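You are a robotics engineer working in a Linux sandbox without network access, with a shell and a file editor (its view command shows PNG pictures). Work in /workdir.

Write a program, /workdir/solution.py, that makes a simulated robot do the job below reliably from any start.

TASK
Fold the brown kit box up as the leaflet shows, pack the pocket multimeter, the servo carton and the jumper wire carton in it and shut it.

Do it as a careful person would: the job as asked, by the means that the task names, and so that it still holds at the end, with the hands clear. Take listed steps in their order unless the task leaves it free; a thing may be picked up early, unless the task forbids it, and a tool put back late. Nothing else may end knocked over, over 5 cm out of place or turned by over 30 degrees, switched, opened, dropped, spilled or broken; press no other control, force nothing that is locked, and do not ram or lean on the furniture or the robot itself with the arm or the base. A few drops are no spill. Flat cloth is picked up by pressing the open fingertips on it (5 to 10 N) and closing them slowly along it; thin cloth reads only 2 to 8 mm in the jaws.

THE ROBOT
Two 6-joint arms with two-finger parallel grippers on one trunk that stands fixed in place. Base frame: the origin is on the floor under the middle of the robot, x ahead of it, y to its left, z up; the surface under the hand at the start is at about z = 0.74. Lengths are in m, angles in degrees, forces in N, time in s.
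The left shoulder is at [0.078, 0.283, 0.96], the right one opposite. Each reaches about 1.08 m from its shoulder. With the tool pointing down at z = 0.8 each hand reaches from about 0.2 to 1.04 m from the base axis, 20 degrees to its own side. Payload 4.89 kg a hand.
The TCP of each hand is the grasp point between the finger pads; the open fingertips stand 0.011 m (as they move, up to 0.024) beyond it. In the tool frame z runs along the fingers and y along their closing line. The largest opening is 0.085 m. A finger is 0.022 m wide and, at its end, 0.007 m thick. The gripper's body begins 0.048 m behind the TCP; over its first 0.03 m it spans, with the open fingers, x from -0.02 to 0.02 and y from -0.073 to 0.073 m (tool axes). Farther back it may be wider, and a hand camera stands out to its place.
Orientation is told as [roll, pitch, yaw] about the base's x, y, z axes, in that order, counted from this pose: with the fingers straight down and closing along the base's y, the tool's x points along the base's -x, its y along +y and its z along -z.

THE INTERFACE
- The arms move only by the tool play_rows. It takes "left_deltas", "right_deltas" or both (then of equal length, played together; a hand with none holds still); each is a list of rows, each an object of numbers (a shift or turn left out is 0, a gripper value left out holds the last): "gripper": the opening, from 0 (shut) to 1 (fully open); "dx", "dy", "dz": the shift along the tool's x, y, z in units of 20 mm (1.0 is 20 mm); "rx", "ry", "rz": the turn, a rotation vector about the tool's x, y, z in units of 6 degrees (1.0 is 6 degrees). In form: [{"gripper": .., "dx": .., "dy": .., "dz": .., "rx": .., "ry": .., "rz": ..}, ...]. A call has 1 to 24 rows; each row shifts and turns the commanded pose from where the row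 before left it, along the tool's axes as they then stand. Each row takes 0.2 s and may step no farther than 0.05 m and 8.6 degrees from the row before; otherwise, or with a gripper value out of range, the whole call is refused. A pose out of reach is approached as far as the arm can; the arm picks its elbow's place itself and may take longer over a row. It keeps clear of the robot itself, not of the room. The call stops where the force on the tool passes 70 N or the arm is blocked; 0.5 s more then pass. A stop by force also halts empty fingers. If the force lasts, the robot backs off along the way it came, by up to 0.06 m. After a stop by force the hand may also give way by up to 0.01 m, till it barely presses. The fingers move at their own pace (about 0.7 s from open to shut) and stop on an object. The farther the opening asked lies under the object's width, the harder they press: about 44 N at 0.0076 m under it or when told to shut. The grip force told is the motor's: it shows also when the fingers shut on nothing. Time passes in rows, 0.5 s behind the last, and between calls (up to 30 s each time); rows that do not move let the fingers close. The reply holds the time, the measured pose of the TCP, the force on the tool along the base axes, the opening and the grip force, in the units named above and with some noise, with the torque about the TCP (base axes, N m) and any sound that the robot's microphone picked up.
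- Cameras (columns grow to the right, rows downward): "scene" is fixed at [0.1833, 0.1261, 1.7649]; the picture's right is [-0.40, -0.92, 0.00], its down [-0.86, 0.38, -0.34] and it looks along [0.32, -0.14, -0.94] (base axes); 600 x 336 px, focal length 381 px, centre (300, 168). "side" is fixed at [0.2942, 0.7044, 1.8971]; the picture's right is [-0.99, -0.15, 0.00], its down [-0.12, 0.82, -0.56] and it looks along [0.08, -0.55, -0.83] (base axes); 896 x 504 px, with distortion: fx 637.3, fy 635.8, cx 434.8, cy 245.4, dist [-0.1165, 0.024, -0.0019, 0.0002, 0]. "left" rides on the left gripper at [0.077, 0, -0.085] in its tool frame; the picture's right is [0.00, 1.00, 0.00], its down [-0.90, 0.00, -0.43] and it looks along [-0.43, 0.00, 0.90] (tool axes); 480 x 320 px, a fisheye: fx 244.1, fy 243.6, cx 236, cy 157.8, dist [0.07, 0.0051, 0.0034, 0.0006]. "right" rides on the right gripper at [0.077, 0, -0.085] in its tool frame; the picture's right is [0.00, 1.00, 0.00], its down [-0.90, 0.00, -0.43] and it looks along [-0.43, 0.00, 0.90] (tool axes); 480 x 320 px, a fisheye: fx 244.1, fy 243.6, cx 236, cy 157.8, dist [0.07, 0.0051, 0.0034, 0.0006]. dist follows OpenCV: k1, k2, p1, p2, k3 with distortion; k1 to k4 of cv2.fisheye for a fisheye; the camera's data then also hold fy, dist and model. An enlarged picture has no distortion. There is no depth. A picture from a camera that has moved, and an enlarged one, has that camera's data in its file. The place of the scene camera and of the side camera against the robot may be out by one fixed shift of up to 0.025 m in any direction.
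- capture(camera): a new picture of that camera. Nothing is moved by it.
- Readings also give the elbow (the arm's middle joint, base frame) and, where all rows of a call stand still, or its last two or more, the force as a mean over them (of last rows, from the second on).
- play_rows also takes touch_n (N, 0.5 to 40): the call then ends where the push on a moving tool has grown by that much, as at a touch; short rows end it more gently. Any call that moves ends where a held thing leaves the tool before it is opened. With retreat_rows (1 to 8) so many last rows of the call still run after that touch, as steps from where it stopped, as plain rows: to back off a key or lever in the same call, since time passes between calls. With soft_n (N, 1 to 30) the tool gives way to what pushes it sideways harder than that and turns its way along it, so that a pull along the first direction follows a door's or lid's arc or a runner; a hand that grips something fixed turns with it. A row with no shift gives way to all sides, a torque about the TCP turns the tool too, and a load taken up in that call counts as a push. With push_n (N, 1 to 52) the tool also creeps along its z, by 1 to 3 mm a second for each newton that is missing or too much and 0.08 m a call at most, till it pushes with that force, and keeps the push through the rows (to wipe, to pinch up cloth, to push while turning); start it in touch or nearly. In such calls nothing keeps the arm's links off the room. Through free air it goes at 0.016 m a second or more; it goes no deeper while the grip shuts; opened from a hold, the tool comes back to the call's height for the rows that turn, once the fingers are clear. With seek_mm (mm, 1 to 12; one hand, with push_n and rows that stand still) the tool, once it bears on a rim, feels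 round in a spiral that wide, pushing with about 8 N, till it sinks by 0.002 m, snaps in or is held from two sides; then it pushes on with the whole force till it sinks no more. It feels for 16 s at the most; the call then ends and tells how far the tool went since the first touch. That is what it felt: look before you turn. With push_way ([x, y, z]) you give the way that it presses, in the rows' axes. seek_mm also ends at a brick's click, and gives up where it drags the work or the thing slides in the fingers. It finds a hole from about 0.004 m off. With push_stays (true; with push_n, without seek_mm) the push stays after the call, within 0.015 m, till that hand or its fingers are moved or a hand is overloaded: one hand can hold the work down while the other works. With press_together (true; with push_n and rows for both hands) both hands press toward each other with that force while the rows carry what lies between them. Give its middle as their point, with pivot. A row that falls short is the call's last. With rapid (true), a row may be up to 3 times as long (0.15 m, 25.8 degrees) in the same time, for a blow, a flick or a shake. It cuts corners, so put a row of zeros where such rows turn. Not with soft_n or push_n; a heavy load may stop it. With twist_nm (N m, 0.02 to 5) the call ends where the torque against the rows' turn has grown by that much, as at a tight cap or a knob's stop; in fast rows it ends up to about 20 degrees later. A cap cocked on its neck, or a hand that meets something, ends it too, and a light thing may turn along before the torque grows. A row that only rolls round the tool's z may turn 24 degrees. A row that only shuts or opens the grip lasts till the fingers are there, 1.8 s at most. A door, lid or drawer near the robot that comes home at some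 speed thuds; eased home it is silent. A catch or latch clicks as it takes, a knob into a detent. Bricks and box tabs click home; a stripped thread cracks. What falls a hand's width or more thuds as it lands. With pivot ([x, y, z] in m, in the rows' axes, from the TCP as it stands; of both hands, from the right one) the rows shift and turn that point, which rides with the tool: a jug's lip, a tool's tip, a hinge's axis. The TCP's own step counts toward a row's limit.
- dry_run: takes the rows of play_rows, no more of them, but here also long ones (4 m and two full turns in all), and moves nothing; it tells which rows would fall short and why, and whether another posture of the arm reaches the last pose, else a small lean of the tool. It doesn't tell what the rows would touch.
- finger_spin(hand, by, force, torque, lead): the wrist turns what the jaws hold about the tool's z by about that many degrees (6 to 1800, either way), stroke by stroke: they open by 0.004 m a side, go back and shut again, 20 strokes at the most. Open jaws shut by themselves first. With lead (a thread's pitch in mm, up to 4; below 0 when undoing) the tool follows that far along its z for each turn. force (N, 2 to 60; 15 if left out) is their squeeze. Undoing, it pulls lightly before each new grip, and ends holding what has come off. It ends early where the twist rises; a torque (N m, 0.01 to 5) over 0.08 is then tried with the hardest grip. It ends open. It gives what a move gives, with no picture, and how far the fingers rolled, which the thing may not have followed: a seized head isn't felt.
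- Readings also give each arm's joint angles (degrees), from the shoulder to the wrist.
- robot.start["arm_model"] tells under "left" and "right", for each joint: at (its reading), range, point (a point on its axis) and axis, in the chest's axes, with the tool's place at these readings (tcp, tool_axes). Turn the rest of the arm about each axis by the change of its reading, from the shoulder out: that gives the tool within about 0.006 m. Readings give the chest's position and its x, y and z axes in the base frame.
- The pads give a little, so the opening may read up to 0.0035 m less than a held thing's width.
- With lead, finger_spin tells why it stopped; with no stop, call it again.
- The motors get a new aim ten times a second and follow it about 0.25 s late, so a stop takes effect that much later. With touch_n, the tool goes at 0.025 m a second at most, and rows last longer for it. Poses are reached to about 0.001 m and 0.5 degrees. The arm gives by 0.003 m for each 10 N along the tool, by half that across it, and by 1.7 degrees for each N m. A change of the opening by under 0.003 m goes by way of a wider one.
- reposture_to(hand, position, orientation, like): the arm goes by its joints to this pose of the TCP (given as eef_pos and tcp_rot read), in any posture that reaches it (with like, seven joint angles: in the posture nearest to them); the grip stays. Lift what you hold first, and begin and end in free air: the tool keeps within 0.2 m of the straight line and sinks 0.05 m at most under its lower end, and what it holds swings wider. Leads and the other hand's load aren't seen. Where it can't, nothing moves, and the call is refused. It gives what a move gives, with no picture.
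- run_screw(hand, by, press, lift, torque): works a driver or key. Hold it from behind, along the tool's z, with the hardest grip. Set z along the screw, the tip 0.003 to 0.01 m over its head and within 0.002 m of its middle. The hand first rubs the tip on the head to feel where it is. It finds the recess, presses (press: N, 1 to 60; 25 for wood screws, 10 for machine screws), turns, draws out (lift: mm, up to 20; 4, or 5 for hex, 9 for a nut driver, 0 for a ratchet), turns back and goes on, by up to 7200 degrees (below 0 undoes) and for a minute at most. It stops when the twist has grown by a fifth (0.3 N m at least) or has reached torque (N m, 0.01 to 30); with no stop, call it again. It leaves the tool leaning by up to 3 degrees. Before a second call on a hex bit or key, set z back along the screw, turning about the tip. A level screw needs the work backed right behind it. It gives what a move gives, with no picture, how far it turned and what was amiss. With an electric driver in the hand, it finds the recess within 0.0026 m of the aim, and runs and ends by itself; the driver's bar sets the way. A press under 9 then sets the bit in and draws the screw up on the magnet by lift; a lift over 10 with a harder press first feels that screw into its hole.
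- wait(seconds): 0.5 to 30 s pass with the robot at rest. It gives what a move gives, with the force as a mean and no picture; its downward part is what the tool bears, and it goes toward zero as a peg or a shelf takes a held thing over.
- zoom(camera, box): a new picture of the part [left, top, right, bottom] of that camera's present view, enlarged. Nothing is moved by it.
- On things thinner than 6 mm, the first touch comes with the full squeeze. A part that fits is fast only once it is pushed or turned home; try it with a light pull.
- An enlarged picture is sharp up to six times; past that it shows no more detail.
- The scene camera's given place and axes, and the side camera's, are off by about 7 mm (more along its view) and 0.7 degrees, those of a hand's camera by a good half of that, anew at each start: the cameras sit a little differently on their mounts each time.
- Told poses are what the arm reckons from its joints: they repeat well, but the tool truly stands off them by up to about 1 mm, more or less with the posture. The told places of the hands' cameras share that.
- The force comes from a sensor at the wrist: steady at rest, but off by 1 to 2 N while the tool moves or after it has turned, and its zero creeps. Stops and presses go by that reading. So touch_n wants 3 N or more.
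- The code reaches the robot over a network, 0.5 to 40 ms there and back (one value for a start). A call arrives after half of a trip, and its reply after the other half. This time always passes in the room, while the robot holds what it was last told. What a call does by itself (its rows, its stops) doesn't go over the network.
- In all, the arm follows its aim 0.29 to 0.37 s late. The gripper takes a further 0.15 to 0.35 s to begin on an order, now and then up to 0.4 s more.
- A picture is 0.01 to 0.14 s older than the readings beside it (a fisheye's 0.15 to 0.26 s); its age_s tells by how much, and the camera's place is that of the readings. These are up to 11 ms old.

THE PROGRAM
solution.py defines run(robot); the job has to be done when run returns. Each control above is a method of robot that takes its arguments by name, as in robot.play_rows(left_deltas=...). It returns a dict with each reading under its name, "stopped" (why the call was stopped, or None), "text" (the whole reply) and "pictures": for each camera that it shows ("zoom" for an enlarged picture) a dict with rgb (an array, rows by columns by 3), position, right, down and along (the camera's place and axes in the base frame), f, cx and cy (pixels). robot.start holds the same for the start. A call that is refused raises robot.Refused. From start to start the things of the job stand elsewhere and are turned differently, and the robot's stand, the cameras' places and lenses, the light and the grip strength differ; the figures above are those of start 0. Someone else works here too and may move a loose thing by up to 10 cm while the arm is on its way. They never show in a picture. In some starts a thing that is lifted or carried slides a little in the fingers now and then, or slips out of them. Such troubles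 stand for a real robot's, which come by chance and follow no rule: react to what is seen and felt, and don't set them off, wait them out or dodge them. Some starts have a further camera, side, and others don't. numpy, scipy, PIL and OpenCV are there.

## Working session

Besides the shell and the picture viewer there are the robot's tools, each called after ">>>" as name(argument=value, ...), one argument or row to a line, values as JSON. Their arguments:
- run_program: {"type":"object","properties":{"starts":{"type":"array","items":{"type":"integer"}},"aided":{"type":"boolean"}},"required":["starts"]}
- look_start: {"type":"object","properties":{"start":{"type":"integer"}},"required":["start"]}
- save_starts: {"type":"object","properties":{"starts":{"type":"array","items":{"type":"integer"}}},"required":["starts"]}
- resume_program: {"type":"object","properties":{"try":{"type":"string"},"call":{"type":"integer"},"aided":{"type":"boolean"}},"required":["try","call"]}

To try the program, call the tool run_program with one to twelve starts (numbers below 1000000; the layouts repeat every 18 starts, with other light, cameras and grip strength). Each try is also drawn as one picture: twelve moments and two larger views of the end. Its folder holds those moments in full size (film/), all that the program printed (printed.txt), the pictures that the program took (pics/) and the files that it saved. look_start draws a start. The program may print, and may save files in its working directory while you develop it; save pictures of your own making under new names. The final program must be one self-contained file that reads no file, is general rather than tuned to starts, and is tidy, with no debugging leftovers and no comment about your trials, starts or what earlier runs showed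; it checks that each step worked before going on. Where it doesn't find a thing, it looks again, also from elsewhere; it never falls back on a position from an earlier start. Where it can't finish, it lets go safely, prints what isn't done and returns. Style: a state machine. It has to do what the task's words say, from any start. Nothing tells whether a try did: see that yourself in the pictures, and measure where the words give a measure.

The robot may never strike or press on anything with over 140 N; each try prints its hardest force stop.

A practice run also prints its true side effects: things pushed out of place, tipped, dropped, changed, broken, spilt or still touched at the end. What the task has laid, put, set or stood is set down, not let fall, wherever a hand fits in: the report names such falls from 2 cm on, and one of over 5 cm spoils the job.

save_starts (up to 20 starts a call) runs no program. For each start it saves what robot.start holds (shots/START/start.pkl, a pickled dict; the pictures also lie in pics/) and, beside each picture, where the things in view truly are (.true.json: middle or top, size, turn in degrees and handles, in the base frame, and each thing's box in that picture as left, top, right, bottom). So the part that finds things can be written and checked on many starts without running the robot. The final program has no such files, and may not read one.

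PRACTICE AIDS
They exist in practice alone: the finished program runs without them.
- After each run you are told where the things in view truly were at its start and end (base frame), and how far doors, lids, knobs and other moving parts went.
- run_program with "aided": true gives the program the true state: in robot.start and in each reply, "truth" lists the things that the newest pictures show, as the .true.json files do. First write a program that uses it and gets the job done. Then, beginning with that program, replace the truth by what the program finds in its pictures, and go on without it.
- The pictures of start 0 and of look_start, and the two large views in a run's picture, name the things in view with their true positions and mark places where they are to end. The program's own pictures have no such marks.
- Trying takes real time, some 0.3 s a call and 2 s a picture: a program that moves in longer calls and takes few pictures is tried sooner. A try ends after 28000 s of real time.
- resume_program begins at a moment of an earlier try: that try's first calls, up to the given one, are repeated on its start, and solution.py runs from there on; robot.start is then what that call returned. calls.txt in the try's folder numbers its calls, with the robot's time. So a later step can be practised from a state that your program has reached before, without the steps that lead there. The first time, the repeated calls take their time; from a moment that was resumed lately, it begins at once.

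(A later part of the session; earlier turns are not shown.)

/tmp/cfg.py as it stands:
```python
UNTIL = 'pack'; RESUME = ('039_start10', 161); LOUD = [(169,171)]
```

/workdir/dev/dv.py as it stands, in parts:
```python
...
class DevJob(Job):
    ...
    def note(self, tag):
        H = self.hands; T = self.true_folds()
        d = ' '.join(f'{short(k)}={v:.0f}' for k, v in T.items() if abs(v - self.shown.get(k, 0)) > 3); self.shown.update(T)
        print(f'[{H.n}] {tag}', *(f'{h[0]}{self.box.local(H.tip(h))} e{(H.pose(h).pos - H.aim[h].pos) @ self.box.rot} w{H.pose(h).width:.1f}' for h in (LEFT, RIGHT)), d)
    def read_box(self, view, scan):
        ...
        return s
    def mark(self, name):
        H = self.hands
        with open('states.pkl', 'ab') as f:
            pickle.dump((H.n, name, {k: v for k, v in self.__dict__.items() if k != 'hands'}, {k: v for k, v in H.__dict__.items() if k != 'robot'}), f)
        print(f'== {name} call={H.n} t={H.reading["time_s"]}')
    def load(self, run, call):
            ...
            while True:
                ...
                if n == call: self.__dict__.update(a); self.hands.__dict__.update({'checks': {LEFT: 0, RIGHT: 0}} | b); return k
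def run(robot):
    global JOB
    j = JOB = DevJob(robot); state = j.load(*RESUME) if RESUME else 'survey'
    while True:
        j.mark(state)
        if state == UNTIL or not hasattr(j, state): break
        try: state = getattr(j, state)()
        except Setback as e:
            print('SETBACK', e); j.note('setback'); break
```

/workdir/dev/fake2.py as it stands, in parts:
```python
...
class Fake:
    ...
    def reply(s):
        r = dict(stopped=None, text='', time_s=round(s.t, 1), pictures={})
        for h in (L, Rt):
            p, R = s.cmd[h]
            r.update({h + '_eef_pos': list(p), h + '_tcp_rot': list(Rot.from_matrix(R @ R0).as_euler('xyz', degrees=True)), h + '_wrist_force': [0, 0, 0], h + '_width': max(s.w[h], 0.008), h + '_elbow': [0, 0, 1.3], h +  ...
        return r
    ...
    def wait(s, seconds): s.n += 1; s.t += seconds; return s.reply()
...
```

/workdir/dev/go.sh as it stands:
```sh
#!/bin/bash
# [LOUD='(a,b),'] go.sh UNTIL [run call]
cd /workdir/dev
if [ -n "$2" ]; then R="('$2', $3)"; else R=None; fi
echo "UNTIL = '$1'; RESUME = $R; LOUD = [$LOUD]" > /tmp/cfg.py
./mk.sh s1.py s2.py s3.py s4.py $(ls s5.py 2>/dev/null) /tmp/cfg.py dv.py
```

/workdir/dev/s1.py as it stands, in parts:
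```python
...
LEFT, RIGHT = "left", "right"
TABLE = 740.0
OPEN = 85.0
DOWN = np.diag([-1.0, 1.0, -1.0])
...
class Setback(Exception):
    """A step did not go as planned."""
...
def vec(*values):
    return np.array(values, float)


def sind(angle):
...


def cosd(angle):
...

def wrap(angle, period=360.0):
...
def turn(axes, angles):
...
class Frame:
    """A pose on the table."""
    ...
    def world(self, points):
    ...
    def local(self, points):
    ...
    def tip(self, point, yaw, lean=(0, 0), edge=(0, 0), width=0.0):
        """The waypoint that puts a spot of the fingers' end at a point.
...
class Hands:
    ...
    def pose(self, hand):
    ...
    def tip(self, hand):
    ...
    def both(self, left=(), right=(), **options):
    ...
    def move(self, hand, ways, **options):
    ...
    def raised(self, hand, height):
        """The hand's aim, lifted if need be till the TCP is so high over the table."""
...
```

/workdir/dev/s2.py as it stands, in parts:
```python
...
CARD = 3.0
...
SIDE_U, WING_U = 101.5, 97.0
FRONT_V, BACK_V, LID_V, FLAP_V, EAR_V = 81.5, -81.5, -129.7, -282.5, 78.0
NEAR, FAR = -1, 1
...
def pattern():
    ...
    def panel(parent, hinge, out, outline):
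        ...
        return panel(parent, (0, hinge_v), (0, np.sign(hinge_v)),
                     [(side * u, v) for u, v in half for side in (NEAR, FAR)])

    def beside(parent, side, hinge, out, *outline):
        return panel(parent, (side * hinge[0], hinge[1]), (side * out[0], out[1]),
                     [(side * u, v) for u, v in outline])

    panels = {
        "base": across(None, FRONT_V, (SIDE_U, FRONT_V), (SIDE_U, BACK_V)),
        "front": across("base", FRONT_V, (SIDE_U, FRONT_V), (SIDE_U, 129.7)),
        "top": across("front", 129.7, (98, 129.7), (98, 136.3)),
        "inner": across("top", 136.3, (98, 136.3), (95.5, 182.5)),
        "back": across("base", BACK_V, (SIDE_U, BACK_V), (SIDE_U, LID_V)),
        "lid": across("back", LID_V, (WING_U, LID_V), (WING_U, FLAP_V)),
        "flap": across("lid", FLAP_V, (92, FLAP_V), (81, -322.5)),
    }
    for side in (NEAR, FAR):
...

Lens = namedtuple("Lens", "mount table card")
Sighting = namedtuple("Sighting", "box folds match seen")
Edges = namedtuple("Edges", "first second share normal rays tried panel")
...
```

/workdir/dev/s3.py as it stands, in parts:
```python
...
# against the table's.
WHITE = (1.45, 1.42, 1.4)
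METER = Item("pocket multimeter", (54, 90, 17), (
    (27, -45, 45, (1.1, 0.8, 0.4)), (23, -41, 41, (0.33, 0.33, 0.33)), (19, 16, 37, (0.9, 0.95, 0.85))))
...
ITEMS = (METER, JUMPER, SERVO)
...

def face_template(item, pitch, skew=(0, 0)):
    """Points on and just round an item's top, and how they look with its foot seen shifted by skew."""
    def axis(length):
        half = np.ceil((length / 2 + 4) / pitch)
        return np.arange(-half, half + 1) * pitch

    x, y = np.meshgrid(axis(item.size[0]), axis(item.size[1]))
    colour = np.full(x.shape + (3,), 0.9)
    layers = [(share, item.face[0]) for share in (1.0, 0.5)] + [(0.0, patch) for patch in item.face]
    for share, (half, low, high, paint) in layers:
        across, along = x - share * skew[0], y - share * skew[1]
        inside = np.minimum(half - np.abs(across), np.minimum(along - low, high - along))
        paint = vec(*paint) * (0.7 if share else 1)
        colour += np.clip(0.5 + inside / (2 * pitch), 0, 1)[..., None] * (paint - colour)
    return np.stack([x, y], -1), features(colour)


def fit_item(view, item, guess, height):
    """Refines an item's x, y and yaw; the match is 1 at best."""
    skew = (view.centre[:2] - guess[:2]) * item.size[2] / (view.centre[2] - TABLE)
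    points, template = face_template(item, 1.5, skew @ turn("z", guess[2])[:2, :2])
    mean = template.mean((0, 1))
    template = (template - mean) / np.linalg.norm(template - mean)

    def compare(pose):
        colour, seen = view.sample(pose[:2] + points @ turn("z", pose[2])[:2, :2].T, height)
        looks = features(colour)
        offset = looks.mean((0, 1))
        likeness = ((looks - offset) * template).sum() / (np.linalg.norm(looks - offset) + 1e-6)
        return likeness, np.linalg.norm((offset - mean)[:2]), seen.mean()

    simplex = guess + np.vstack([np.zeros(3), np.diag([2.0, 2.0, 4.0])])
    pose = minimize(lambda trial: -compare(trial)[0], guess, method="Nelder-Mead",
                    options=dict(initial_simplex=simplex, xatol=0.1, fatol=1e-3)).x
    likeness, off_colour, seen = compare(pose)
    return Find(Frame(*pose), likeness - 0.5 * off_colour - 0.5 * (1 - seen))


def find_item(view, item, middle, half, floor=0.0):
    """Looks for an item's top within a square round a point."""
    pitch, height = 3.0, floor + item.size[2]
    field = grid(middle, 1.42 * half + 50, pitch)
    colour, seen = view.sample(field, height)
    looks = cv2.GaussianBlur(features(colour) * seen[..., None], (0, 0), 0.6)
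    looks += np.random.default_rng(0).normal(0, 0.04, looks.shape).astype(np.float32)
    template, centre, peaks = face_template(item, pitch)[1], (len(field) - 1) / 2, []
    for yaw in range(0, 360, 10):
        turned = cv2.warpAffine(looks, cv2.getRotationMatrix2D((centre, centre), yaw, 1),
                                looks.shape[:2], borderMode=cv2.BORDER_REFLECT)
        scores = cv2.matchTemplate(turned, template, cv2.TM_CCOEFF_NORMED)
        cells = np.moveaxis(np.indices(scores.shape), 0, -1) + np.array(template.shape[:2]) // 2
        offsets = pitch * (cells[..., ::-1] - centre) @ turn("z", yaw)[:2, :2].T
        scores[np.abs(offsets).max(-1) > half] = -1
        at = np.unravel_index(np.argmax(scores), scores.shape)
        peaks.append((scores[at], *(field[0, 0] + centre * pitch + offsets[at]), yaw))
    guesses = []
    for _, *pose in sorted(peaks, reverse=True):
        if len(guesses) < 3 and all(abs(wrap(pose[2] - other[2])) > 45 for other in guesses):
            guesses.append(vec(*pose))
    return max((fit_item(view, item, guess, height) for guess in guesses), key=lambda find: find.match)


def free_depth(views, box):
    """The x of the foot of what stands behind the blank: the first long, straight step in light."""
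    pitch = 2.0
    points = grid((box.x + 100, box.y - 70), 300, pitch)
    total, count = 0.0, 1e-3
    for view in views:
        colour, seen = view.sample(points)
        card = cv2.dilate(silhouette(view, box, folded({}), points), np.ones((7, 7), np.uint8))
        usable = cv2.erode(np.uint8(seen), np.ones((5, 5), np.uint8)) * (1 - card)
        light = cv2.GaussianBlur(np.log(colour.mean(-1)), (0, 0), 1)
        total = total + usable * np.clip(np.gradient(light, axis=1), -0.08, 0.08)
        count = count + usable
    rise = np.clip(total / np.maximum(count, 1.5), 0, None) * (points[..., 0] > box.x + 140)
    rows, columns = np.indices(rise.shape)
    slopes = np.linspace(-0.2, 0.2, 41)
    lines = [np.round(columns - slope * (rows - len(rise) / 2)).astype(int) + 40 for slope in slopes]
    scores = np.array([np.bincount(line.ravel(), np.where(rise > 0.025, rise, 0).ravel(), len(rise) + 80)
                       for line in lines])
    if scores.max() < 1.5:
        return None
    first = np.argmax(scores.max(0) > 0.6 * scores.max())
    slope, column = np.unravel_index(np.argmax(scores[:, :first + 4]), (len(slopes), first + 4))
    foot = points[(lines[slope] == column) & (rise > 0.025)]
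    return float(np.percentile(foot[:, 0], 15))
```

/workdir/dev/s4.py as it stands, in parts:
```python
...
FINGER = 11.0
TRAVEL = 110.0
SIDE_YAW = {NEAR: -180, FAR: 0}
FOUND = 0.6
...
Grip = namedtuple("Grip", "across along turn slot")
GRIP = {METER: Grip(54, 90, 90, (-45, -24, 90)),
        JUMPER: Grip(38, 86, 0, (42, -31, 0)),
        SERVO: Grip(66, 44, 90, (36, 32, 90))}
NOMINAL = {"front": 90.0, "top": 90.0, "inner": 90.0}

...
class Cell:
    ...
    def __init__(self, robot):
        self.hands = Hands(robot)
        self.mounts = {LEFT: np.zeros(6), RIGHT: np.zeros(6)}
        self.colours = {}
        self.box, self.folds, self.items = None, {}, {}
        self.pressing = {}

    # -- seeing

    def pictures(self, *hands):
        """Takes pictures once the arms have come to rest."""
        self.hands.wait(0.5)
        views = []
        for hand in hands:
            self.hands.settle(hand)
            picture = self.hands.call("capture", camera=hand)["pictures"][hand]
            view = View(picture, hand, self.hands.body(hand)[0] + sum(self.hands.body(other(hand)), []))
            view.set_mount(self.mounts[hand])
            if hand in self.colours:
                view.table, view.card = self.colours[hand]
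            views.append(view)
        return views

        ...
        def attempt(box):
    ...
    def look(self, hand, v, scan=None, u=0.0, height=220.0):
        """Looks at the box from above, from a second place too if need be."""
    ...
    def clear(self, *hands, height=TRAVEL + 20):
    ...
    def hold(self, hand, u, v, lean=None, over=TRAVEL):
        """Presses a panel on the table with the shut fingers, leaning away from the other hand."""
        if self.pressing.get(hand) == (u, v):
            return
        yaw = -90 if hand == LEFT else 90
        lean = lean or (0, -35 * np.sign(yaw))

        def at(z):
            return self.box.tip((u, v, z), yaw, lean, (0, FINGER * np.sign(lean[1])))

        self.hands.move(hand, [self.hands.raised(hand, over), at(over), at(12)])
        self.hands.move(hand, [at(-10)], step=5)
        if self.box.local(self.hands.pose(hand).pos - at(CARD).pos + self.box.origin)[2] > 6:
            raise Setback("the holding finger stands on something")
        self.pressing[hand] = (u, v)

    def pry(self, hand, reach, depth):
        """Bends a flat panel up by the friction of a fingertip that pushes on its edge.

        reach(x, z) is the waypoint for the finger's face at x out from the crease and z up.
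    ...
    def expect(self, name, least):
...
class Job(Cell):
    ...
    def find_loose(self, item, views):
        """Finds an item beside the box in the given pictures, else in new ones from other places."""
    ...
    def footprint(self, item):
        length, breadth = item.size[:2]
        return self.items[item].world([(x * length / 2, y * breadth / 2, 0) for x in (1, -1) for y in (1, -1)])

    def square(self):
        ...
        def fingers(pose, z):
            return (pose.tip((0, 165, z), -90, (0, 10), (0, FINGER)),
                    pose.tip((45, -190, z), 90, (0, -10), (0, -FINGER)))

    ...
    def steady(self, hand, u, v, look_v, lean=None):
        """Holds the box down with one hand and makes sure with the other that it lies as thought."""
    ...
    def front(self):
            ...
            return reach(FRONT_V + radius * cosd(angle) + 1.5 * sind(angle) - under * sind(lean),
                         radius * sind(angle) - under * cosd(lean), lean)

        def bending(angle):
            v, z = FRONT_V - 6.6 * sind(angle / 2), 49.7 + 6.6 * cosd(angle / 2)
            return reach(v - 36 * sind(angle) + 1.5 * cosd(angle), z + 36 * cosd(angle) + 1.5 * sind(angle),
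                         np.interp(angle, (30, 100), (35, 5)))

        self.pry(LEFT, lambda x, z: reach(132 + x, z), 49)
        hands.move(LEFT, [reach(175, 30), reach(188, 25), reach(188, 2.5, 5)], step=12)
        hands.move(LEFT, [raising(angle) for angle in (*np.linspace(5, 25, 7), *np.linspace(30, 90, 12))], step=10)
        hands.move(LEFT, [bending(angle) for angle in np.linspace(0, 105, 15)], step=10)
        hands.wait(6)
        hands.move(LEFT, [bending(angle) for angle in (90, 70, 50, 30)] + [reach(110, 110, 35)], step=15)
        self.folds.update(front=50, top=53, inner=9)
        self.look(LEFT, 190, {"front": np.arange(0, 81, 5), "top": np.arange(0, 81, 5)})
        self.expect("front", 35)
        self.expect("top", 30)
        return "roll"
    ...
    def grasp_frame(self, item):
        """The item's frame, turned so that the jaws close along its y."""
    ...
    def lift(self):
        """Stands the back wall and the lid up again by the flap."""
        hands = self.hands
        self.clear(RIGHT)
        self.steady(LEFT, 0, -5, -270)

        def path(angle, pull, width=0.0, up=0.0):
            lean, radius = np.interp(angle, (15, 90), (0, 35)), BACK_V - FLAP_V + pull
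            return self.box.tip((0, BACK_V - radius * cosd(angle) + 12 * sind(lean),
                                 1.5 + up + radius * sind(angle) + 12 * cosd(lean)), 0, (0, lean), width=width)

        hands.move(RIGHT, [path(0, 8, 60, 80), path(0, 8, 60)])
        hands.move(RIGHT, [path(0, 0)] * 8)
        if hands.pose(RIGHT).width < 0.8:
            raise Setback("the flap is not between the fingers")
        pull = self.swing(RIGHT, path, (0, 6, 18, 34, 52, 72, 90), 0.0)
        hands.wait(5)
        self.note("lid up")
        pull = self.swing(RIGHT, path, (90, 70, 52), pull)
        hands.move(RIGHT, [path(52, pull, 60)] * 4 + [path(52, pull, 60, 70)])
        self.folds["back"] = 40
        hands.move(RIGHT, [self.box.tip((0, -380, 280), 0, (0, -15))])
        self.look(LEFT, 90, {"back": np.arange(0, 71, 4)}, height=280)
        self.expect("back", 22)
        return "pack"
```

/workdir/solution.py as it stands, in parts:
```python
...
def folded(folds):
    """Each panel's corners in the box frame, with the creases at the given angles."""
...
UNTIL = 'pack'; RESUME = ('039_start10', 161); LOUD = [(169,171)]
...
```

```bash
cd /workdir/runs/041_start10; ls pics film | tr '\n' ' '; cd /workdir/dev; cat mont.py; cat vt.py; python3 mont.py 2 1.3 $(ls ../runs/041_start10/pics/*_left.png | tail -1) $(ls ../runs/041_start10/film/*.png | tail -1)
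```

```text
film: 00_324s.png 01_342s.png 02_342s.png 03_363s.png 04_383s.png 05_383s.png 06_403s.png 07_403s.png 08_425s.png 09_448s.png 10_448s.png 11_458s.png  pics: 201_right.json 201_right.png 208_left.json 208_left.png 220_left.json 220_left.png 227_right.json 227_right.png 239_right.json 239_right.png 245_right.json 245_right.png 252_right.json 252_right.png 269_left.json 269_left.png import sys
from PIL import Image, ImageDraw
def mont(files, cols, out='/tmp/m.png', scale=1.0):
    ims=[Image.open(f).convert('RGB') for f in files]
    w=max(i.size[0] for i in ims); h=max(i.size[1] for i in ims)
    w=int(w*scale); h=int(h*scale)
    rows=(len(ims)+cols-1)//cols
    W=Image.new('RGB',(w*cols,h*rows))
    for k,(i,f) in enumerate(zip(ims,files)):
        s=min(w/i.size[0],h/i.size[1]); i=i.resize((int(i.size[0]*s),int(i.size[1]*s)),Image.LANCZOS)
        ImageDraw.Draw(i).text((3,3),f.split('/')[-1],fill=(255,255,0))
        W.paste(i,((k%cols)*w,(k//cols)*h))
    W.save(out)
if __name__=='__main__':
    mont(sys.argv[3:], int(sys.argv[1]), scale=float(sys.argv[2]))
import glob, json, pickle, sys, time
from PIL import Image
exec(open('/workdir/dev/s1.py').read()); exec(open('/workdir/dev/s2.py').read()); exec(open('/workdir/dev/s3.py').read())
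np.set_printoptions(precision=2, suppress=True, linewidth=200)
def loadp(f):
    p=json.load(open(f.replace('.png','.json'))); p['rgb']=np.array(Image.open(f).convert('RGB')); return p
def own(p, w=85):
    A=np.array([p['right'],p['down'],p['along']]).T; C=np.array([[0,1,0],[-0.902,0,-0.431],[-0.431,0,0.902]]).T
    R=A@C.T; t=1000*np.array(p['position'])-R@vec(77,0,-85)
    return [(t+R@vec(0,s*(w/2+a),z),r) for s in (1,-1) for a,z,r in ((4,tip_length(w)-8,15),(6,-12,17),(12,-30,22),(8,-50,28))]
def truebox(n):
    th={}
    for f in glob.glob(f'/workdir/shots/{n}/pics/*.true.json'):
        for t in json.load(open(f))['things']: th[t['name']]=t
    return th
def survey(n, run=36):
    fs=[f for f in sorted(glob.glob(f'/workdir/runs/{run:03d}_start{n}/pics/*.png')) if '000_' not in f]
    views=[]
    for f in fs:
        p=loadp(f); views.append(View(p, LEFT if 'left' in f else RIGHT, own(p)))
    for h in (LEFT,RIGHT):
        c=learn_colours([v for v in views if v.hand==h][0])
        for v in views:
            if v.hand==h: v.table,v.card=c
    box=search_box(views[1],Frame(420,-160,0),{},np.arange(-180,180,4.0))
    mounts={LEFT:np.zeros(6),RIGHT:np.zeros(6)}
    s=fit_box(views,box,{},(),mounts)
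    return views,box,s,mounts
if __name__=='__main__':
    acc=0;cnt=0
    for n in (0,1,2,3,4,5,9,10,13,14,15,17):
        t=time.time(); views,b0,s,m=survey(n); T=truebox(n)['brown kit box']; b=s.box
        print(n,'coarse %.0f %.0f %.0f'%(b0.x-b.x,b0.y-b.y,b0.yaw-b.yaw),'err %.1f %.1f %.1f'%(b.x-1000*T['centre'][0],b.y-1000*T['centre'][1],wrap(b.yaw-T['yaw']+180)),'match %.2f'%s.match,'card %.2f %.2f'%(views[0].card,views[1].card),m[LEFT],m[RIGHT],'%.1fs'%(time.time()-t))
        U,V=np.meshgrid(np.arange(-170,170,.4),np.arange(200,-340,-.4)); P=b.world(np.stack([U,V,0*U],-1))[...,:2]
        for v in views[2:]:
            c,seen=v.sample(P,2); acc=acc+c*seen[...,None]; cnt=cnt+seen[...,None]
    im=np.uint8(np.clip(acc/np.maximum(cnt,1)*170,0,255)); np.save('/tmp/avg.npy',im)
    im=im.copy()
    for c in folded({}).values():
        q=np.stack([(c[:,0]+170)/.4,(200-c[:,1])/.4],1); cv2.polylines(im,[cv2.convexHull(np.int32(q*16))],True,(255,0,0),1,cv2.LINE_AA,4)
    a=np.load('/tmp/avg.npy'); im[:,:425]=a[:,:425]
    Image.fromarray(im).save('/tmp/m.png')
```

View /tmp/m.png

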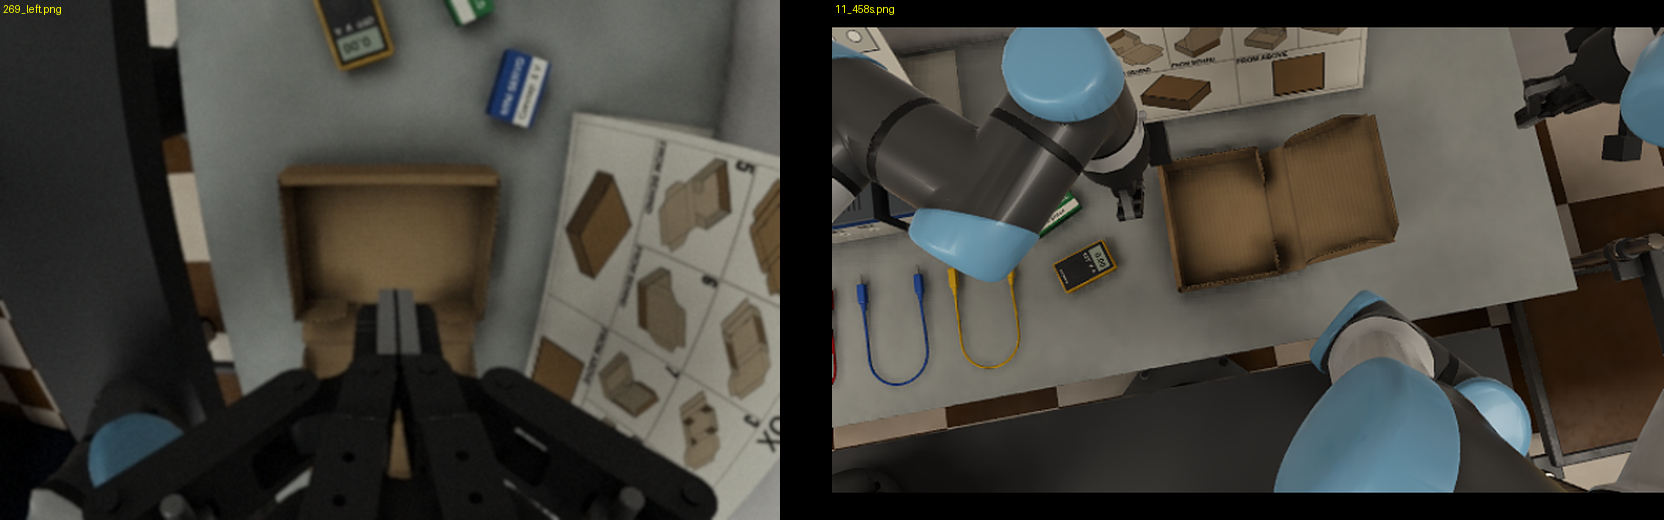

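```bash
cd /workdir/dev; python3 - <<'EOF'
s = open('s2.py').read()
s = s.replace('''"base": across(None, FRONT_V, (SIDE_U, FRONT_V), (SIDE_U, BACK_V)),''',
 '''"base": panel(None, (0, BACK_V), (0, 1), [(side * SIDE_U, v) for side in (NEAR, FAR) for v in (FRONT_V, BACK_V)]),''')
s = s.replace('''Lens = namedtuple("Lens", "mount table card")\n''', '')
open('s2.py','w').write(s)

s = open('s3.py').read()
s = s.replace('''WHITE = (1.45, 1.42, 1.4)
''', '''WHITE, GREY, BROWN = (1.45, 1.42, 1.4), (0.9, 0.9, 0.9), (0.9, 0.7, 0.5)
''')
s = s.replace("def face_template(item, pitch, skew=(0, 0)):", "def face_template(item, pitch, floor, skew=(0, 0)):")
s = s.replace("colour = np.full(x.shape + (3,), 0.9)", "colour = np.full(x.shape + (3,), BROWN if floor else GREY)")
s = s.replace('''def fit_item(view, item, guess, height):
    """Refines an item's x, y and yaw; the match is 1 at best."""
    skew = (view.centre[:2] - guess[:2]) * item.size[2] / (view.centre[2] - TABLE)
    points, template = face_template(item, 1.5, skew @ turn("z", guess[2])[:2, :2])''',
'''def fit_item(view, item, guess, floor):
    """Refines an item's x, y and yaw; the match is 1 at best. Off the table, card lies under it."""
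    skew = (view.centre[:2] - guess[:2]) * item.size[2] / (view.centre[2] - TABLE - floor)
    points, template = face_template(item, 1.5, floor, skew @ turn("z", guess[2])[:2, :2])''')
s = s.replace('''pose[2])[:2, :2].T, height)''', '''pose[2])[:2, :2].T, floor + item.size[2])''')
s = s.replace("face_template(item, pitch)[1]", "face_template(item, pitch, floor)[1]")
s = s.replace("fit_item(view, item, guess, height) for", "fit_item(view, item, guess, floor) for")
open('s3.py','w').write(s)

s = open('s4.py').read()
s = s.replace('''        self.pressing[hand] = (u, v)
''', '''        self.pressing[hand] = (u, v)
        self.folds.pop("base", None)
        if v < BACK_V and "back" in self.folds:
            self.folds["base"] = self.folds["back"]
''')
s = s.replace('''        hands.move(RIGHT, [self.box.tip((0, -380, 280), 0, (0, -15))])
        self.look(LEFT, 90, {"back": np.arange(0, 71, 4)}, height=280)
''', '''        self.look(RIGHT, -290, {"back": np.arange(0, 71, 4)}, height=300)
''')
s = s.replace('''        self.pressing = {}
''', '''        self.pressing, self.waiting, self.held = {}, list(ITEMS), None
''')
open('s4.py','w').write(s)

s = open('dv.py').read()
s = s.replace('''    def mark(self, name):''', '''    def item_note(self, tag, item, find):
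        t = self.hands.fresh.get(item.name); p = find.pose
        print(f'[{self.hands.n}] {tag} {item.name[:6]} {self.box.local(p.origin)[:2]} {wrap(p.yaw - self.box.yaw):.0f} m{find.match:.2f}', 'err %s z%.0f %.1f' % (p.local(1000 * vec(*t['centre']))[:2], 1000 * t['centre'][2] - 740 - item.size[2] / 2, wrap(t['yaw'] - p.yaw, 180)) if t else '')
    def pictures(self, *hands):
        views = super().pictures(*hands)
        return views
    def mark(self, name):''')
s = s.replace('''    def pictures(self, *hands):
        views = super().pictures(*hands)
        return views
''', '')
s = s.replace('''def run(robot):
''', '''def spy(name):
    inner = globals()[name]
    def outer(view, item, *a, **k):
        find = inner(view, item, *a, **k)
        if JOB.state != 'survey' or find.match < 0.7: JOB.item_note(name, item, find)
        with open('items.pkl', 'ab') as o: pickle.dump((JOB.hands.n, name, view.__dict__ | {'rgb': None, 'clear': view.clear.astype(np.uint8)}, item.name, a, k, find.pose, find.match, JOB.hands.fresh.get(item.name)), o)
        return find
    globals()[name] = outer
spy('find_item'); spy('find_held')
def run(robot):
''')
s = s.replace("        j.mark(state)\n", "        j.mark(state); j.state = state\n")
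open('dv.py','w').write(s)

s = open('s3.py').read()
s = s.replace('''def free_depth(views, box):''', '''def find_held(view, item, expected, floor):
    """Where an item hangs in the jaws; it may have slid sideways or down."""
    return max((fit_item(view, item, vec(expected.x, expected.y, expected.yaw), floor - sag)
                for sag in (0, 5, 10)), key=lambda find: find.match)


def free_depth(views, box):''')
open('s3.py','w').write(s)
EOF
cat > s5.py <<'EOF'
    def over(self, item, z, width):
        """The waypoint over an item's middle with the jaws square to it."""
        grasp = self.grasp_frame(item)
        return Frame(grasp.x, grasp.y, wrap(grasp.yaw + 60, 180) - 60).tip((0, 0, z), 0, width=width)

    def pack(self):
        """Grips the next item and lifts it."""
        if not self.waiting:
            return "shut"
        hands, item = self.hands, self.waiting[0]
        across = GRIP[item].across
        wide = min(across + 18, OPEN)
        hands.move(LEFT, [hands.raised(LEFT, 160), self.over(item, 190, OPEN)])
        self.pressing.pop(LEFT, None)
        self.items[item] = self.find_loose(item, self.pictures(LEFT))
        hands.move(LEFT, [self.over(item, 160, wide), self.over(item, 70, wide)])
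        find = find_item(*self.pictures(LEFT), item, self.items[item].origin, 40)
        if find.match < FOUND:
            raise Setback(f"the {item.name} is no longer under the hand")
        self.items[item] = find.pose
        hands.move(LEFT, [self.over(item, 70, wide), self.over(item, 32, wide)])
        if hands.attempt([self.over(item, 3, wide)], touch_n=8):
            self.waiting.append(self.waiting.pop(0))
            raise Setback(f"a finger met something beside the {item.name}")
        hands.move(LEFT, [self.over(item, 3, across - 4)._replace(width=across - 7)] * 7)
        if abs(hands.pose(LEFT).width - across + 1) > 4:
            raise Setback(f"the {item.name} is not between the fingers")
        self.held = item
        hands.move(LEFT, [self.over(item, CARRY, across - 4)._replace(width=across - 7)], step=25)
        return "stow"

    def free_slot(self, item):
        """The place nearest to an item's own slot that leaves room for it and for the fingers."""
        grip = GRIP[item]
        packed = [self.box.local(self.footprint(thing)) for thing in ITEMS if thing not in self.waiting]
        taken = np.concatenate(packed + [np.full((1, 3), 1e3)])[:, :2]
        places = [(u, v, yaw) for u in range(-48, 49, 3) for v in range(-33, 37, 3) for yaw in (0, -90)]
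        for u, v, yaw in sorted(places, key=lambda place: np.linalg.norm(vec(*place) - grip.slot)):
            thing, jaws = vec(grip.along, grip.across) / 2, vec(16, grip.across / 2 + 20)
            if yaw:
                thing, jaws = thing[::-1], jaws[::-1]
            gaps = np.abs(taken - (u, v))
            if (abs(u) + thing[0] <= 86 and -70 <= v - thing[1] and v + thing[1] <= 56
                    and abs(u) + jaws[0] <= 93 and abs(v + 2) + jaws[1] <= 69
                    and not (gaps < thing + 6).all(1).any() and not (gaps < jaws).all(1).any()):
                return Frame(*self.box.world((u, v, 0))[:2], self.box.yaw + yaw)
        raise Setback(f"there is no room for the {item.name}")

    def stow(self):
        """Carries the item over its slot, sets it down there and sees that it lies inside."""
        hands, item = self.hands, self.held
        across, squeeze = GRIP[item].across, hands.aim[LEFT].width
        twist = self.items[item].yaw - Rotation.from_matrix(self.over(item, 0, 0).rot @ DOWN).as_euler("xyz", degrees=True)[2]
        self.look(RIGHT, -290, height=300)
        slot = self.free_slot(item)

        def at(z, offset=(0, 0), width=squeeze):
            return slot.tip((*offset, z), 0, width=across - 4)._replace(width=width)

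        hands.move(LEFT, [at(CARRY)], step=35)
        find = find_held(*self.pictures(LEFT), item, Frame(slot.x, slot.y, slot.yaw + twist), CARRY - 3)
        offset = (-slot.local(find.pose.origin)[0] if find.match > 0.4 else 0, 0)
        hands.move(LEFT, [at(CARRY, offset)])
        hands.attempt([at(CARD + 1, offset)], touch_n=8)
        if hands.tip(LEFT)[2] > TABLE + CARD + 18:
            hands.move(LEFT, [hands.raised(LEFT, CARRY + 20)])
            raise Setback(f"the {item.name} met something on its way down")
        hands.grip(LEFT, across + 9, 5)
        self.held = None
        hands.move(LEFT, [hands.raised(LEFT, 90)], step=20)
        view = self.look(LEFT, 20, height=170)
        find = find_item(view, item, slot.origin, 60, CARD)
        if find.match < FOUND:
            raise Setback(f"the {item.name} is not to be seen in the box")
        self.items[item] = find.pose
        self.waiting.remove(item)
        return "pack"

    def shut(self):
        """Leaflet step 8. The right hand brings the lid over, the left tucks the flap in."""
        hands = self.hands
        self.look(RIGHT, -290, {"back": np.arange(10, 91, 4)}, height=300)
        back, bent = self.folds["back"], max(self.folds.get("lid", 0), 0)

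        def finger(v, z, lean=35):
            return self.box.tip((0, v, z), -90, (0, lean), (0, -FINGER))

        def jaw(v, z, lean, width=60):
            return self.box.tip((0, v, z), 0, (0, -lean), (0, width / 2), width)

        def on_lid(wall, lid, along, lean, gap=1.5, width=60):
            slope = wall + max(lid, bent)
            return jaw(BACK_V - 48.2 * cosd(wall) - along * cosd(slope) - gap * sind(slope),
                       1.5 + 48.2 * sind(wall) + along * sind(slope) - gap * cosd(slope), lean, width)

        def on_flap(lid, flap, along=22):
            rise, slope = 90 - lid, 90 - lid - flap
            return finger(BACK_V + 152.8 * cosd(rise) + along * cosd(slope) - 1.5 * sind(slope),
                          49.7 + 152.8 * sind(rise) + along * sind(slope) + 1.5 * cosd(slope))

        start = max(back - 23, 12)
        hands.both([hands.raised(LEFT, TRAVEL), finger(100, TRAVEL), finger(95, 30), finger(84, 30)],
                   [jaw(-300, 230, 30, 0), jaw(-300, 130, 55, 0), on_lid(start, 0, 170, 55, 6, 0)])
        hands.move(RIGHT, [on_lid(wall, 0, 137, 55, 6, 0) for wall in np.linspace(start, 90, 9)], step=20)
        hands.move(RIGHT, [on_lid(90, 0, 135, 55, 6)] * 3 + [on_lid(90, 10, 100, 60, 5), on_lid(90, 20, 55, 65, 3)], step=15)
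        self.note("slid")
        hands.move(RIGHT, [on_lid(90, lid, 50, np.degrees(np.arccos((50 * sind(lid) - 1.5 * cosd(lid) + 1.5) / 60)))
                           for lid in (35, 50, 62, 72)], step=5, swing=5)
        self.note("lid 72")
        hands.move(LEFT, [finger(110, 45), finger(110, 85), on_flap(72, 45, 30)], step=20)
        hands.move(LEFT, [on_flap(72, flap) for flap in (60, 75, 90, 100, 108)], step=6)
        hands.both([on_flap(80, 100)], [on_lid(90, 80, 50, 33)], step=4)
        self.note("tucked")
        hands.move(LEFT, [finger(95, 65), finger(85, 110), finger(58, 100, 15)], step=20)
        hands.move(LEFT, [finger(58, 50, 15)], step=8)
        hands.wait(8)
        self.note("pressed")
        hands.move(RIGHT, [jaw(-70, 90, 33), jaw(-150, 170, 20), jaw(-260, 220, 0)])
        hands.move(LEFT, [finger(58, 60, 15), finger(100, 150, 15)])
        self.folds.update(back=90, lid=90, flap=90)
        hands.wait(3)
        self.look(LEFT, 70, {"lid": np.arange(30, 93, 4), "flap": np.arange(0, 101, 10)}, u=-80)
        self.expect("lid", 84)
        self.expect("flap", 70)
        return "done"

EOF
python3 - <<'EOF'
s = open('/workdir/dev/s4.py').read()
s = s.replace("TRAVEL = 110.0\n", "TRAVEL, CARRY = 110.0, 75.0\n")
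s = s.replace("(-45, -24, 90))", "(-45, -24, -90))").replace("(42, -31, 0))", "(42, -30, 0))").replace("(36, 32, 90))", "(36, 33, -90))")
s = s.replace('''        length, breadth = item.size[:2]
        return self.items[item].world([(x * length / 2, y * breadth / 2, 0) for x in (1, -1) for y in (1, -1)])''',
'''        steps = np.linspace(-0.5, 0.5, 7)
        return self.items[item].world([(x * item.size[0], y * item.size[1], 0) for x in steps for y in steps])''')
open('/workdir/dev/s4.py','w').write(s)
EOF
cat > fakehook.py <<'EOF'
G['find_item'] = lambda view, item, middle, half, floor=0, G=G, j=j: G['Find'](G['Frame'](*middle[:2], j.box.yaw + (0 if item.name[0] != 's' else 0)) if floor else j.items[item], 1)
G['find_held'] = lambda view, item, e, floor, G=G: G['Find'](e, 1)
EOF
sed -i "s/h + '_width': max(s.w\[h\], 0.008)/h + '_width': max(s.w[h], 0.008) + (0.006 if s.w[h] > 0.02 and s.step == 'pack' else 0)/" fake2.py
python3 fake2.py 0 3 10 14 15 2>&1 | cut -c1-450; ./go.sh done 041_start10 201
```

```text
multiprocessing.pool.RemoteTraceback: 
"""
Traceback (most recent call last):
  File "/workdir/dev/fake2.py", line 62, in check
    for part in sorted(glob.glob('/workdir/dev/s[1-5].py')): exec(compile(open(part).read(), part, 'exec'), G)
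                                                                  ~~~~~~~^^^^^^^^^^^^^^^^^^^^^^^^^^^^^^^^^
  File "/workdir/dev/s5.py", line 1
    def over(self, item, z, width):
IndentationError: unexpected indent
"""

The above exception was the direct cause of the following exception:

Traceback (most recent call last):
  File "/workdir/dev/fake2.py", line 88, in <module>
    for r in P.starmap(check, [(n, '-v' in sys.argv) for n in ns], 1): print(r)
             ~~~~~~~~~^^^^^^^^^^^^^^^^^^^^^^^^^^^^^^^^^^^^^^^^^^^^^^^
  File "/workdir/dev/s5.py", line 1
    def over(self, item, z, width):
IndentationError: unexpected indent
```

```bash
cd /workdir/dev; sed -i "s|    for part in sorted(glob.glob('/workdir/dev/s\[1-5\].py')): exec(compile(open(part).read(), part, 'exec'), G)|    exec(compile(''.join(open(p).read() for p in sorted(glob.glob('/workdir/dev/s[1-5].py'))), 'all', 'exec'), G)|" fake2.py
python3 fake2.py $(seq 0 17) 2>&1 | cut -c1-450; ./go.sh done 041_start10 201
```

```text
0 (426,-130,-30) t=508 calls=266 pics=47
1 (409,-130,-30) t=499 calls=260 pics=46
2 (398,-130,-30) t=503 calls=266 pics=47
3 (378,-211,-99) t=500 calls=260 pics=46
4 (436,-240,-109) t=507 calls=266 pics=47
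5 (370,-198,-73) t=506 calls=266 pics=47
6 (444,-162,-75) t=498 calls=260 pics=46
7 (454,-184,-96) t=495 calls=260 pics=46
8 (475,-130,-30) t=496 calls=260 pics=46 | pack: leaf=14(lbox l[231,187,-9 y-55] r[0,-290,300 y90]@231)
9 (475,-130,-30) t=494 calls=260 pics=46
10 (397,-259,-167) t=495 calls=260 pics=46 | ears: gap=25(w2-upper l[-101,-92,48 y-92] r[51,-179,-8 y88]@49) | wings: gap=24(w2-upper l[-154,-190,24 y-180] r[60,-205,-10 y90]@142)
11 (466,-132,-42) t=491 calls=254 pics=45
12 (416,-195,-109) t=509 calls=266 pics=47
13 (475,-130,-30) t=496 calls=260 pics=46
14 (352,-172,-35) t=495 calls=260 pics=46
15 (475,-218,-97) t=496 calls=260 pics=46
16 (420,-186,-61) t=494 calls=260 pics=46
17 (446,-130,-30) t=496 calls=260 pics=46
```

>>> resume_program(
  try="041_start10",
  call=201,
  aided=true,
)

```text
start 10: the program ran to its end; ended at 466 s after 29 calls; force stops 0; side effects: home meter is still touched; picture: runs/042_start10/film.png
truly, at the start (base frame, m): brown kit box middle [0.393, -0.267, 0.741], turned 168.0 degrees; pocket multimeter middle [0.377, 0.057, 0.748], turned -162.0 degrees; brown kit box inside top [0.392, -0.269, 0.743], turned 168.0 degrees; servo carton middle [0.535, -0.007, 0.75], turned 76.0 degrees; jumper wire carton middle [0.472, 0.096, 0.748], turned -63.0 degrees; box leaflet middle [0.694, -0.237, 0.873], turned -90.0 degrees; brown kit box left side middle [0.515, -0.294, 0.741], turned to 0.0 degrees (shut 90.0, open 0.0); brown kit box left back ear middle [0.493, -0.397, 0.741], turned to 0.0 degrees (shut 90.0, open 0.0); brown kit box back wall middle [0.37, -0.37, 0.741], turned to -0.0 degrees (shut 90.0, open 0.0); brown kit box left front ear middle [0.538, -0.189, 0.741], turned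 to -0.0 degrees (shut 90.0, open 0.0); brown kit box left lid wing middle [0.461, -0.496, 0.741], turned to 0.0 degrees (shut 90.0, open 0.0); yellow patch plug middle [0.399, 0.178, 0.746], turned -90.0 degrees; brown kit box front wall middle [0.415, -0.164, 0.741], turned to -0.0 degrees (shut 90.0, open 0.0); brown kit box wall top middle [0.421, -0.137, 0.741], turned to -0.0 degrees (shut 90.0, open 0.0); brown kit box lid middle [0.348, -0.469, 0.741], turned to 0.0 degrees (shut 90.0, open 0.0); brown kit box inner wall middle [0.427, -0.111, 0.741], turned to -0.0 degrees (shut 90.0, open 0.0)
truly, at the end (base frame, m): brown kit box middle [0.41, -0.169, 0.741], turned 180.0 degrees; pocket multimeter middle [0.298, 0.062, 0.748], turned -160.0 degrees; brown kit box inside top [0.41, -0.171, 0.743], turned 180.0 degrees; servo carton middle [0.535, -0.007, 0.75], turned 76.0 degrees; jumper wire carton middle [0.472, 0.096, 0.748], turned -63.0 degrees; yellow patch plug middle [0.399, 0.178, 0.746], turned -90.0 degrees; brown kit box front wall middle [0.411, -0.087, 0.766], turned to 89.4 degrees (shut 90.0, open 0.0); brown kit box wall top middle [0.411, -0.091, 0.79], turned to 86.6 degrees (shut 90.0, open 0.0); brown kit box inner wall middle [0.411, -0.094, 0.766], turned to 92.5 degrees (shut 90.0, open 0.0); brown kit box lid flap middle [0.409, -0.408, 0.885], turned to 53.5 degrees (shut 90.0, open 0.0); yellow patch lead middle [0.299, 0.223, 0.743]; yellow patch plug middle [0.399, 0.268, 0.746], turned -90.0 degrees; brown kit box right side middle [0.309, -0.168, 0.766], turned to 89.8 degrees (shut 90.0, open 0.0); brown kit box left side middle [0.512, -0.17, 0.766], turned to 89.6 degrees (shut 90.0, open 0.0); brown kit box lid middle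 [0.409, -0.349, 0.818], turned to -0.0 degrees (shut 90.0, open 0.0); brown kit box right lid wing middle [0.314, -0.339, 0.835], turned to 94.5 degrees (shut 90.0, open 0.0)
truly, parts that move: brown kit box left side turns from 90 (shut) to 0 (open) degrees: 0 at the start, 0 to 89.7 on the way, 89.6 at the end; brown kit box left back ear turns from 90 (shut) to 0 (open) degrees: 0 at the start, 0 to 89.4 on the way, 87.1 at the end; brown kit box back wall turns from 90 (shut) to 0 (open) degrees: -0 at the start, -0 to 86.7 on the way, 38.3 at the end; brown kit box left front ear turns from 90 (shut) to 0 (open) degrees: -0 at the start, -0 to -0 on the way, -0 at the end; brown kit box left lid wing turns from 90 (shut) to 0 (open) degrees: 0 at the start, 0 to 157.5 on the way, 93.6 at the end; brown kit box front wall turns from 90 (shut) to 0 (open) degrees: -0 at the start, -0 to 89.4 on the way, 89.4 at the end; brown kit box wall top turns from 90 (shut) to 0 (open) degrees: -0 at the start, -0 to 86.7 on the way, 86.6 at the end; brown kit box lid turns from 90 (shut) to 0 (open) degrees: 0 at the start, -1.8 to 5.6 on the way, -0 at the end
== lift call=201 t=419.2
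[207] r box 410,-168,-0.4 m0.89 err [ 0.3 -0.7] 0.4 
[216] lid up l[  0.3 -15.3   8.2] e[ 0.4 -1.7 11.7] w0.0 r[  0.  -75.2 209.4] e[ 0.1 -0.6 -2.3] w3.2 flap=32 back=87 lid=6
[222] r box 411,-167,-0.4 m0.96 err [ 0.2 -2.7] 0.4 back=38/38
== pack call=222 t=454.9
[225] find_item pocket [-34.5 223.3] -162 m0.86 err [ 0.6 -1. ] z-0 0.3
[228] find_item pocket [-34.4 223.3] -162 m0.83 err [ 0.7 -1. ] z-0 0.2
   NOTE 230 ["stopped in row 1 (left hand): the force on the tool changed by as much as was asked; the commanded pose now lies on the row's line, as far along as the tool got"]
SETBACK a finger met something beside the pocket multimeter
[230] setback l[-34.2 223.9  10.1] e[0. 0. 0.] w72.4 r[  -0.7 -290.9  299.3] e[0. 0. 0.] w0.0
```

```bash
cd /workdir/dev; python3 - <<'EOF'
s = open('s5.py').read()
s = s.replace('''            self.waiting.append(self.waiting.pop(0))
            raise Setback(f"a finger met something beside the {item.name}")''', '''            if self.setbacks["pack"] % 2:
                self.waiting.append(self.waiting.pop(0))
            raise Setback(f"a finger met something beside the {item.name}")''')
s = s.replace('''        view = self.look(LEFT, 20, height=170)
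        find = find_item(view, item, slot.origin, 60, CARD)
        if find.match < FOUND:
            raise Setback(f"the {item.name} is not to be seen in the box")
        self.items[item] = find.pose
        self.waiting.remove(item)
        return "pack"
''', '''        if not self.inspect(item):
            raise Setback(f"the {item.name} does not lie in the box as it should")
        return "pack"

    def inspect(self, item):
        """Ticks an item off if it is seen in the box, clear of where the wings and the flap go."""
        find = find_item(self.look(LEFT, 20, height=170), item, self.box.origin, 85, CARD)
        if find.match > FOUND:
            self.items[item] = find.pose
            u, v, _ = self.box.local(self.footprint(item)).T
            if np.abs(u).max() < 92 and -79 < v.min() and v.max() < 64:
                self.waiting.remove(item)
        return item not in self.waiting
''')
s += '''    def let_go(self):
        """Opens the jaws that pinch card or nothing, and lifts both hands clear."""
        hands = self.hands
        if self.held and hands.pose(LEFT).width < GRIP[self.held].across - 5:
            self.held = None
        for hand in (LEFT, RIGHT):
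            width = hands.pose(hand).width
            if width > hands.aim[hand].width + 1 and not (hand == LEFT and self.held):
                hands.attempt(**{hand: [hands.pose(hand)._replace(width=min(width + 20, OPEN))] * 4})
        hands.attempt([hands.raised(LEFT, 160)], [hands.raised(RIGHT, 160)], step=25)
        self.pressing.clear()
        self.folds.pop("base", None)

    def recover(self):
        """Backs off, sees how things now stand and names the state to go on with."""
        state, carried = self.troubled, self.held
        self.let_go()
        if state == "survey":
            return state
        if state in ("pack", "stow"):
            if self.held:
                return "stow"
            if carried:
                self.inspect(carried)
            return "pack"
        scan = {name: np.arange(-40 if name[0] == "ear" else 0, 106, 5) for name in CREASES.get(state, ())}
        if STEPS.index(state) <= STEPS.index("slide"):
            self.hands.move(RIGHT, [self.box.tip((0, -290, 260), 90)])
            self.look(LEFT, 100, scan, height=260)
        else:
            self.hands.move(LEFT, [self.box.tip((0, 100, 200), -90)])
            self.look(RIGHT, -290, scan, height=300)
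        if state in ("square", "sides", "ears", "front"):
            return "square"
        return state

    def work(self):
        state = "survey"
        while state != "done":
            try:
                state = getattr(self, state)()
            except (Setback, self.hands.robot.Refused) as trouble:
                print(f"{state}: {trouble}")
                if state != "recover":
                    self.troubled = state
                self.setbacks[self.troubled] += 1
                if self.setbacks[self.troubled] > RETRIES:
                    return self.give_up()
                state = "recover"
        print("The box is folded, packed and shut.")

    def give_up(self):
        self.let_go()
        print("Not done:", ", ".join(STEPS[STEPS.index(self.troubled):]))

'''
open('s5.py','w').write(s)
s = open('s4.py').read()
s = s.replace('''        self.pressing, self.waiting, self.held = {}, list(ITEMS), None
''', '''        self.pressing, self.waiting, self.held = {}, list(ITEMS), None
        self.troubled, self.setbacks = None, Counter()
''')
s = s.replace('''NOMINAL = {''', '''STEPS = ("survey", "square", "sides", "ears", "front", "roll", "lock", "slide", "back", "wings", "flap",
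         "lift", "pack", "stow", "shut")
CREASES = {"sides": [("side", NEAR), ("side", FAR)],
           "ears": [("ear", side, end) for side in (NEAR, FAR) for end in (1, -1)],
           "front": ["front", "top"], "roll": ["front", "top", "inner"], "lock": ["front", "top", "inner"],
           "back": ["back", "flap"], "wings": [("wing", NEAR), ("wing", FAR)], "flap": ["flap"],
           "lift": ["back"], "shut": ["back", "lid", "flap"]}
RETRIES = 4
NOMINAL = {''')
s = s.replace('''        hands = self.hands
        self.steady(RIGHT, 0, -50, 150)

        def reach(v, z, lean=0):''', '''        hands = self.hands
        if self.folds.get("front", 0) > 35 and self.folds.get("top", 0) > 30:
            return "roll"
        self.steady(RIGHT, 0, -50, 150)

        def reach(v, z, lean=0):''')
s = s.replace('''        self.pry(LEFT, lambda x, z: reach(132 + x, z), 49)
        hands.move(LEFT, [reach(175, 30), reach(188, 25), reach(188, 2.5, 5)], step=12)
''', '''        if folded(self.folds)["inner"][:, 2].max() < 14:
            self.pry(LEFT, lambda x, z: reach(132 + x, z), 49)
            hands.move(LEFT, [reach(175, 30), reach(188, 25), reach(188, 2.5, 5)], step=12)
        else:
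            hands.move(LEFT, [hands.raised(LEFT, TRAVEL), reach(188, TRAVEL), reach(188, 2.5, 5)])
''')
s = s.replace('''            return (pose.tip((0, 165, z), -90, (0, 10), (0, FINGER)),''', '''            return (pose.tip((0, 30 if "front" in self.folds else 165, z), -90, (0, 10), (0, FINGER)),''')
open('s4.py','w').write(s)
s = open('dv.py').read()
a = s.index("def run(robot):")
s = s[:a] + '''class Stop(Exception): pass
def traced(name):
    inner = getattr(Job, name)
    def outer(self):
        self.mark(name); self.state = name
        if name == UNTIL: raise Stop
        try: return inner(self)
        except Setback: self.note('setback'); raise
    setattr(DevJob, name, outer)
for _n in STEPS + ('recover',): traced(_n)
def run(robot):
    global JOB
    j = JOB = DevJob(robot)
    if RESUME:
        first = j.load(*RESUME); real = j.survey
        def once():
            del j.survey
            return first
        j.survey = once
    try: j.work()
    except Stop: pass
'''
s = s.replace("{k: v for k, v in self.__dict__.items() if k != 'hands'}", "{k: v for k, v in self.__dict__.items() if k not in ('hands', 'survey')}")
s = s.replace("        print(f'[{H.n}] {tag}', *(", "        if self.box: print(f'[{H.n}] {tag}', *(")
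open('dv.py','w').write(s)
EOF
./go.sh done 042_start10 222; python3 -c "
import ast;ast.parse(open('/workdir/solution.py').read())"
```

```text
(no output)
```

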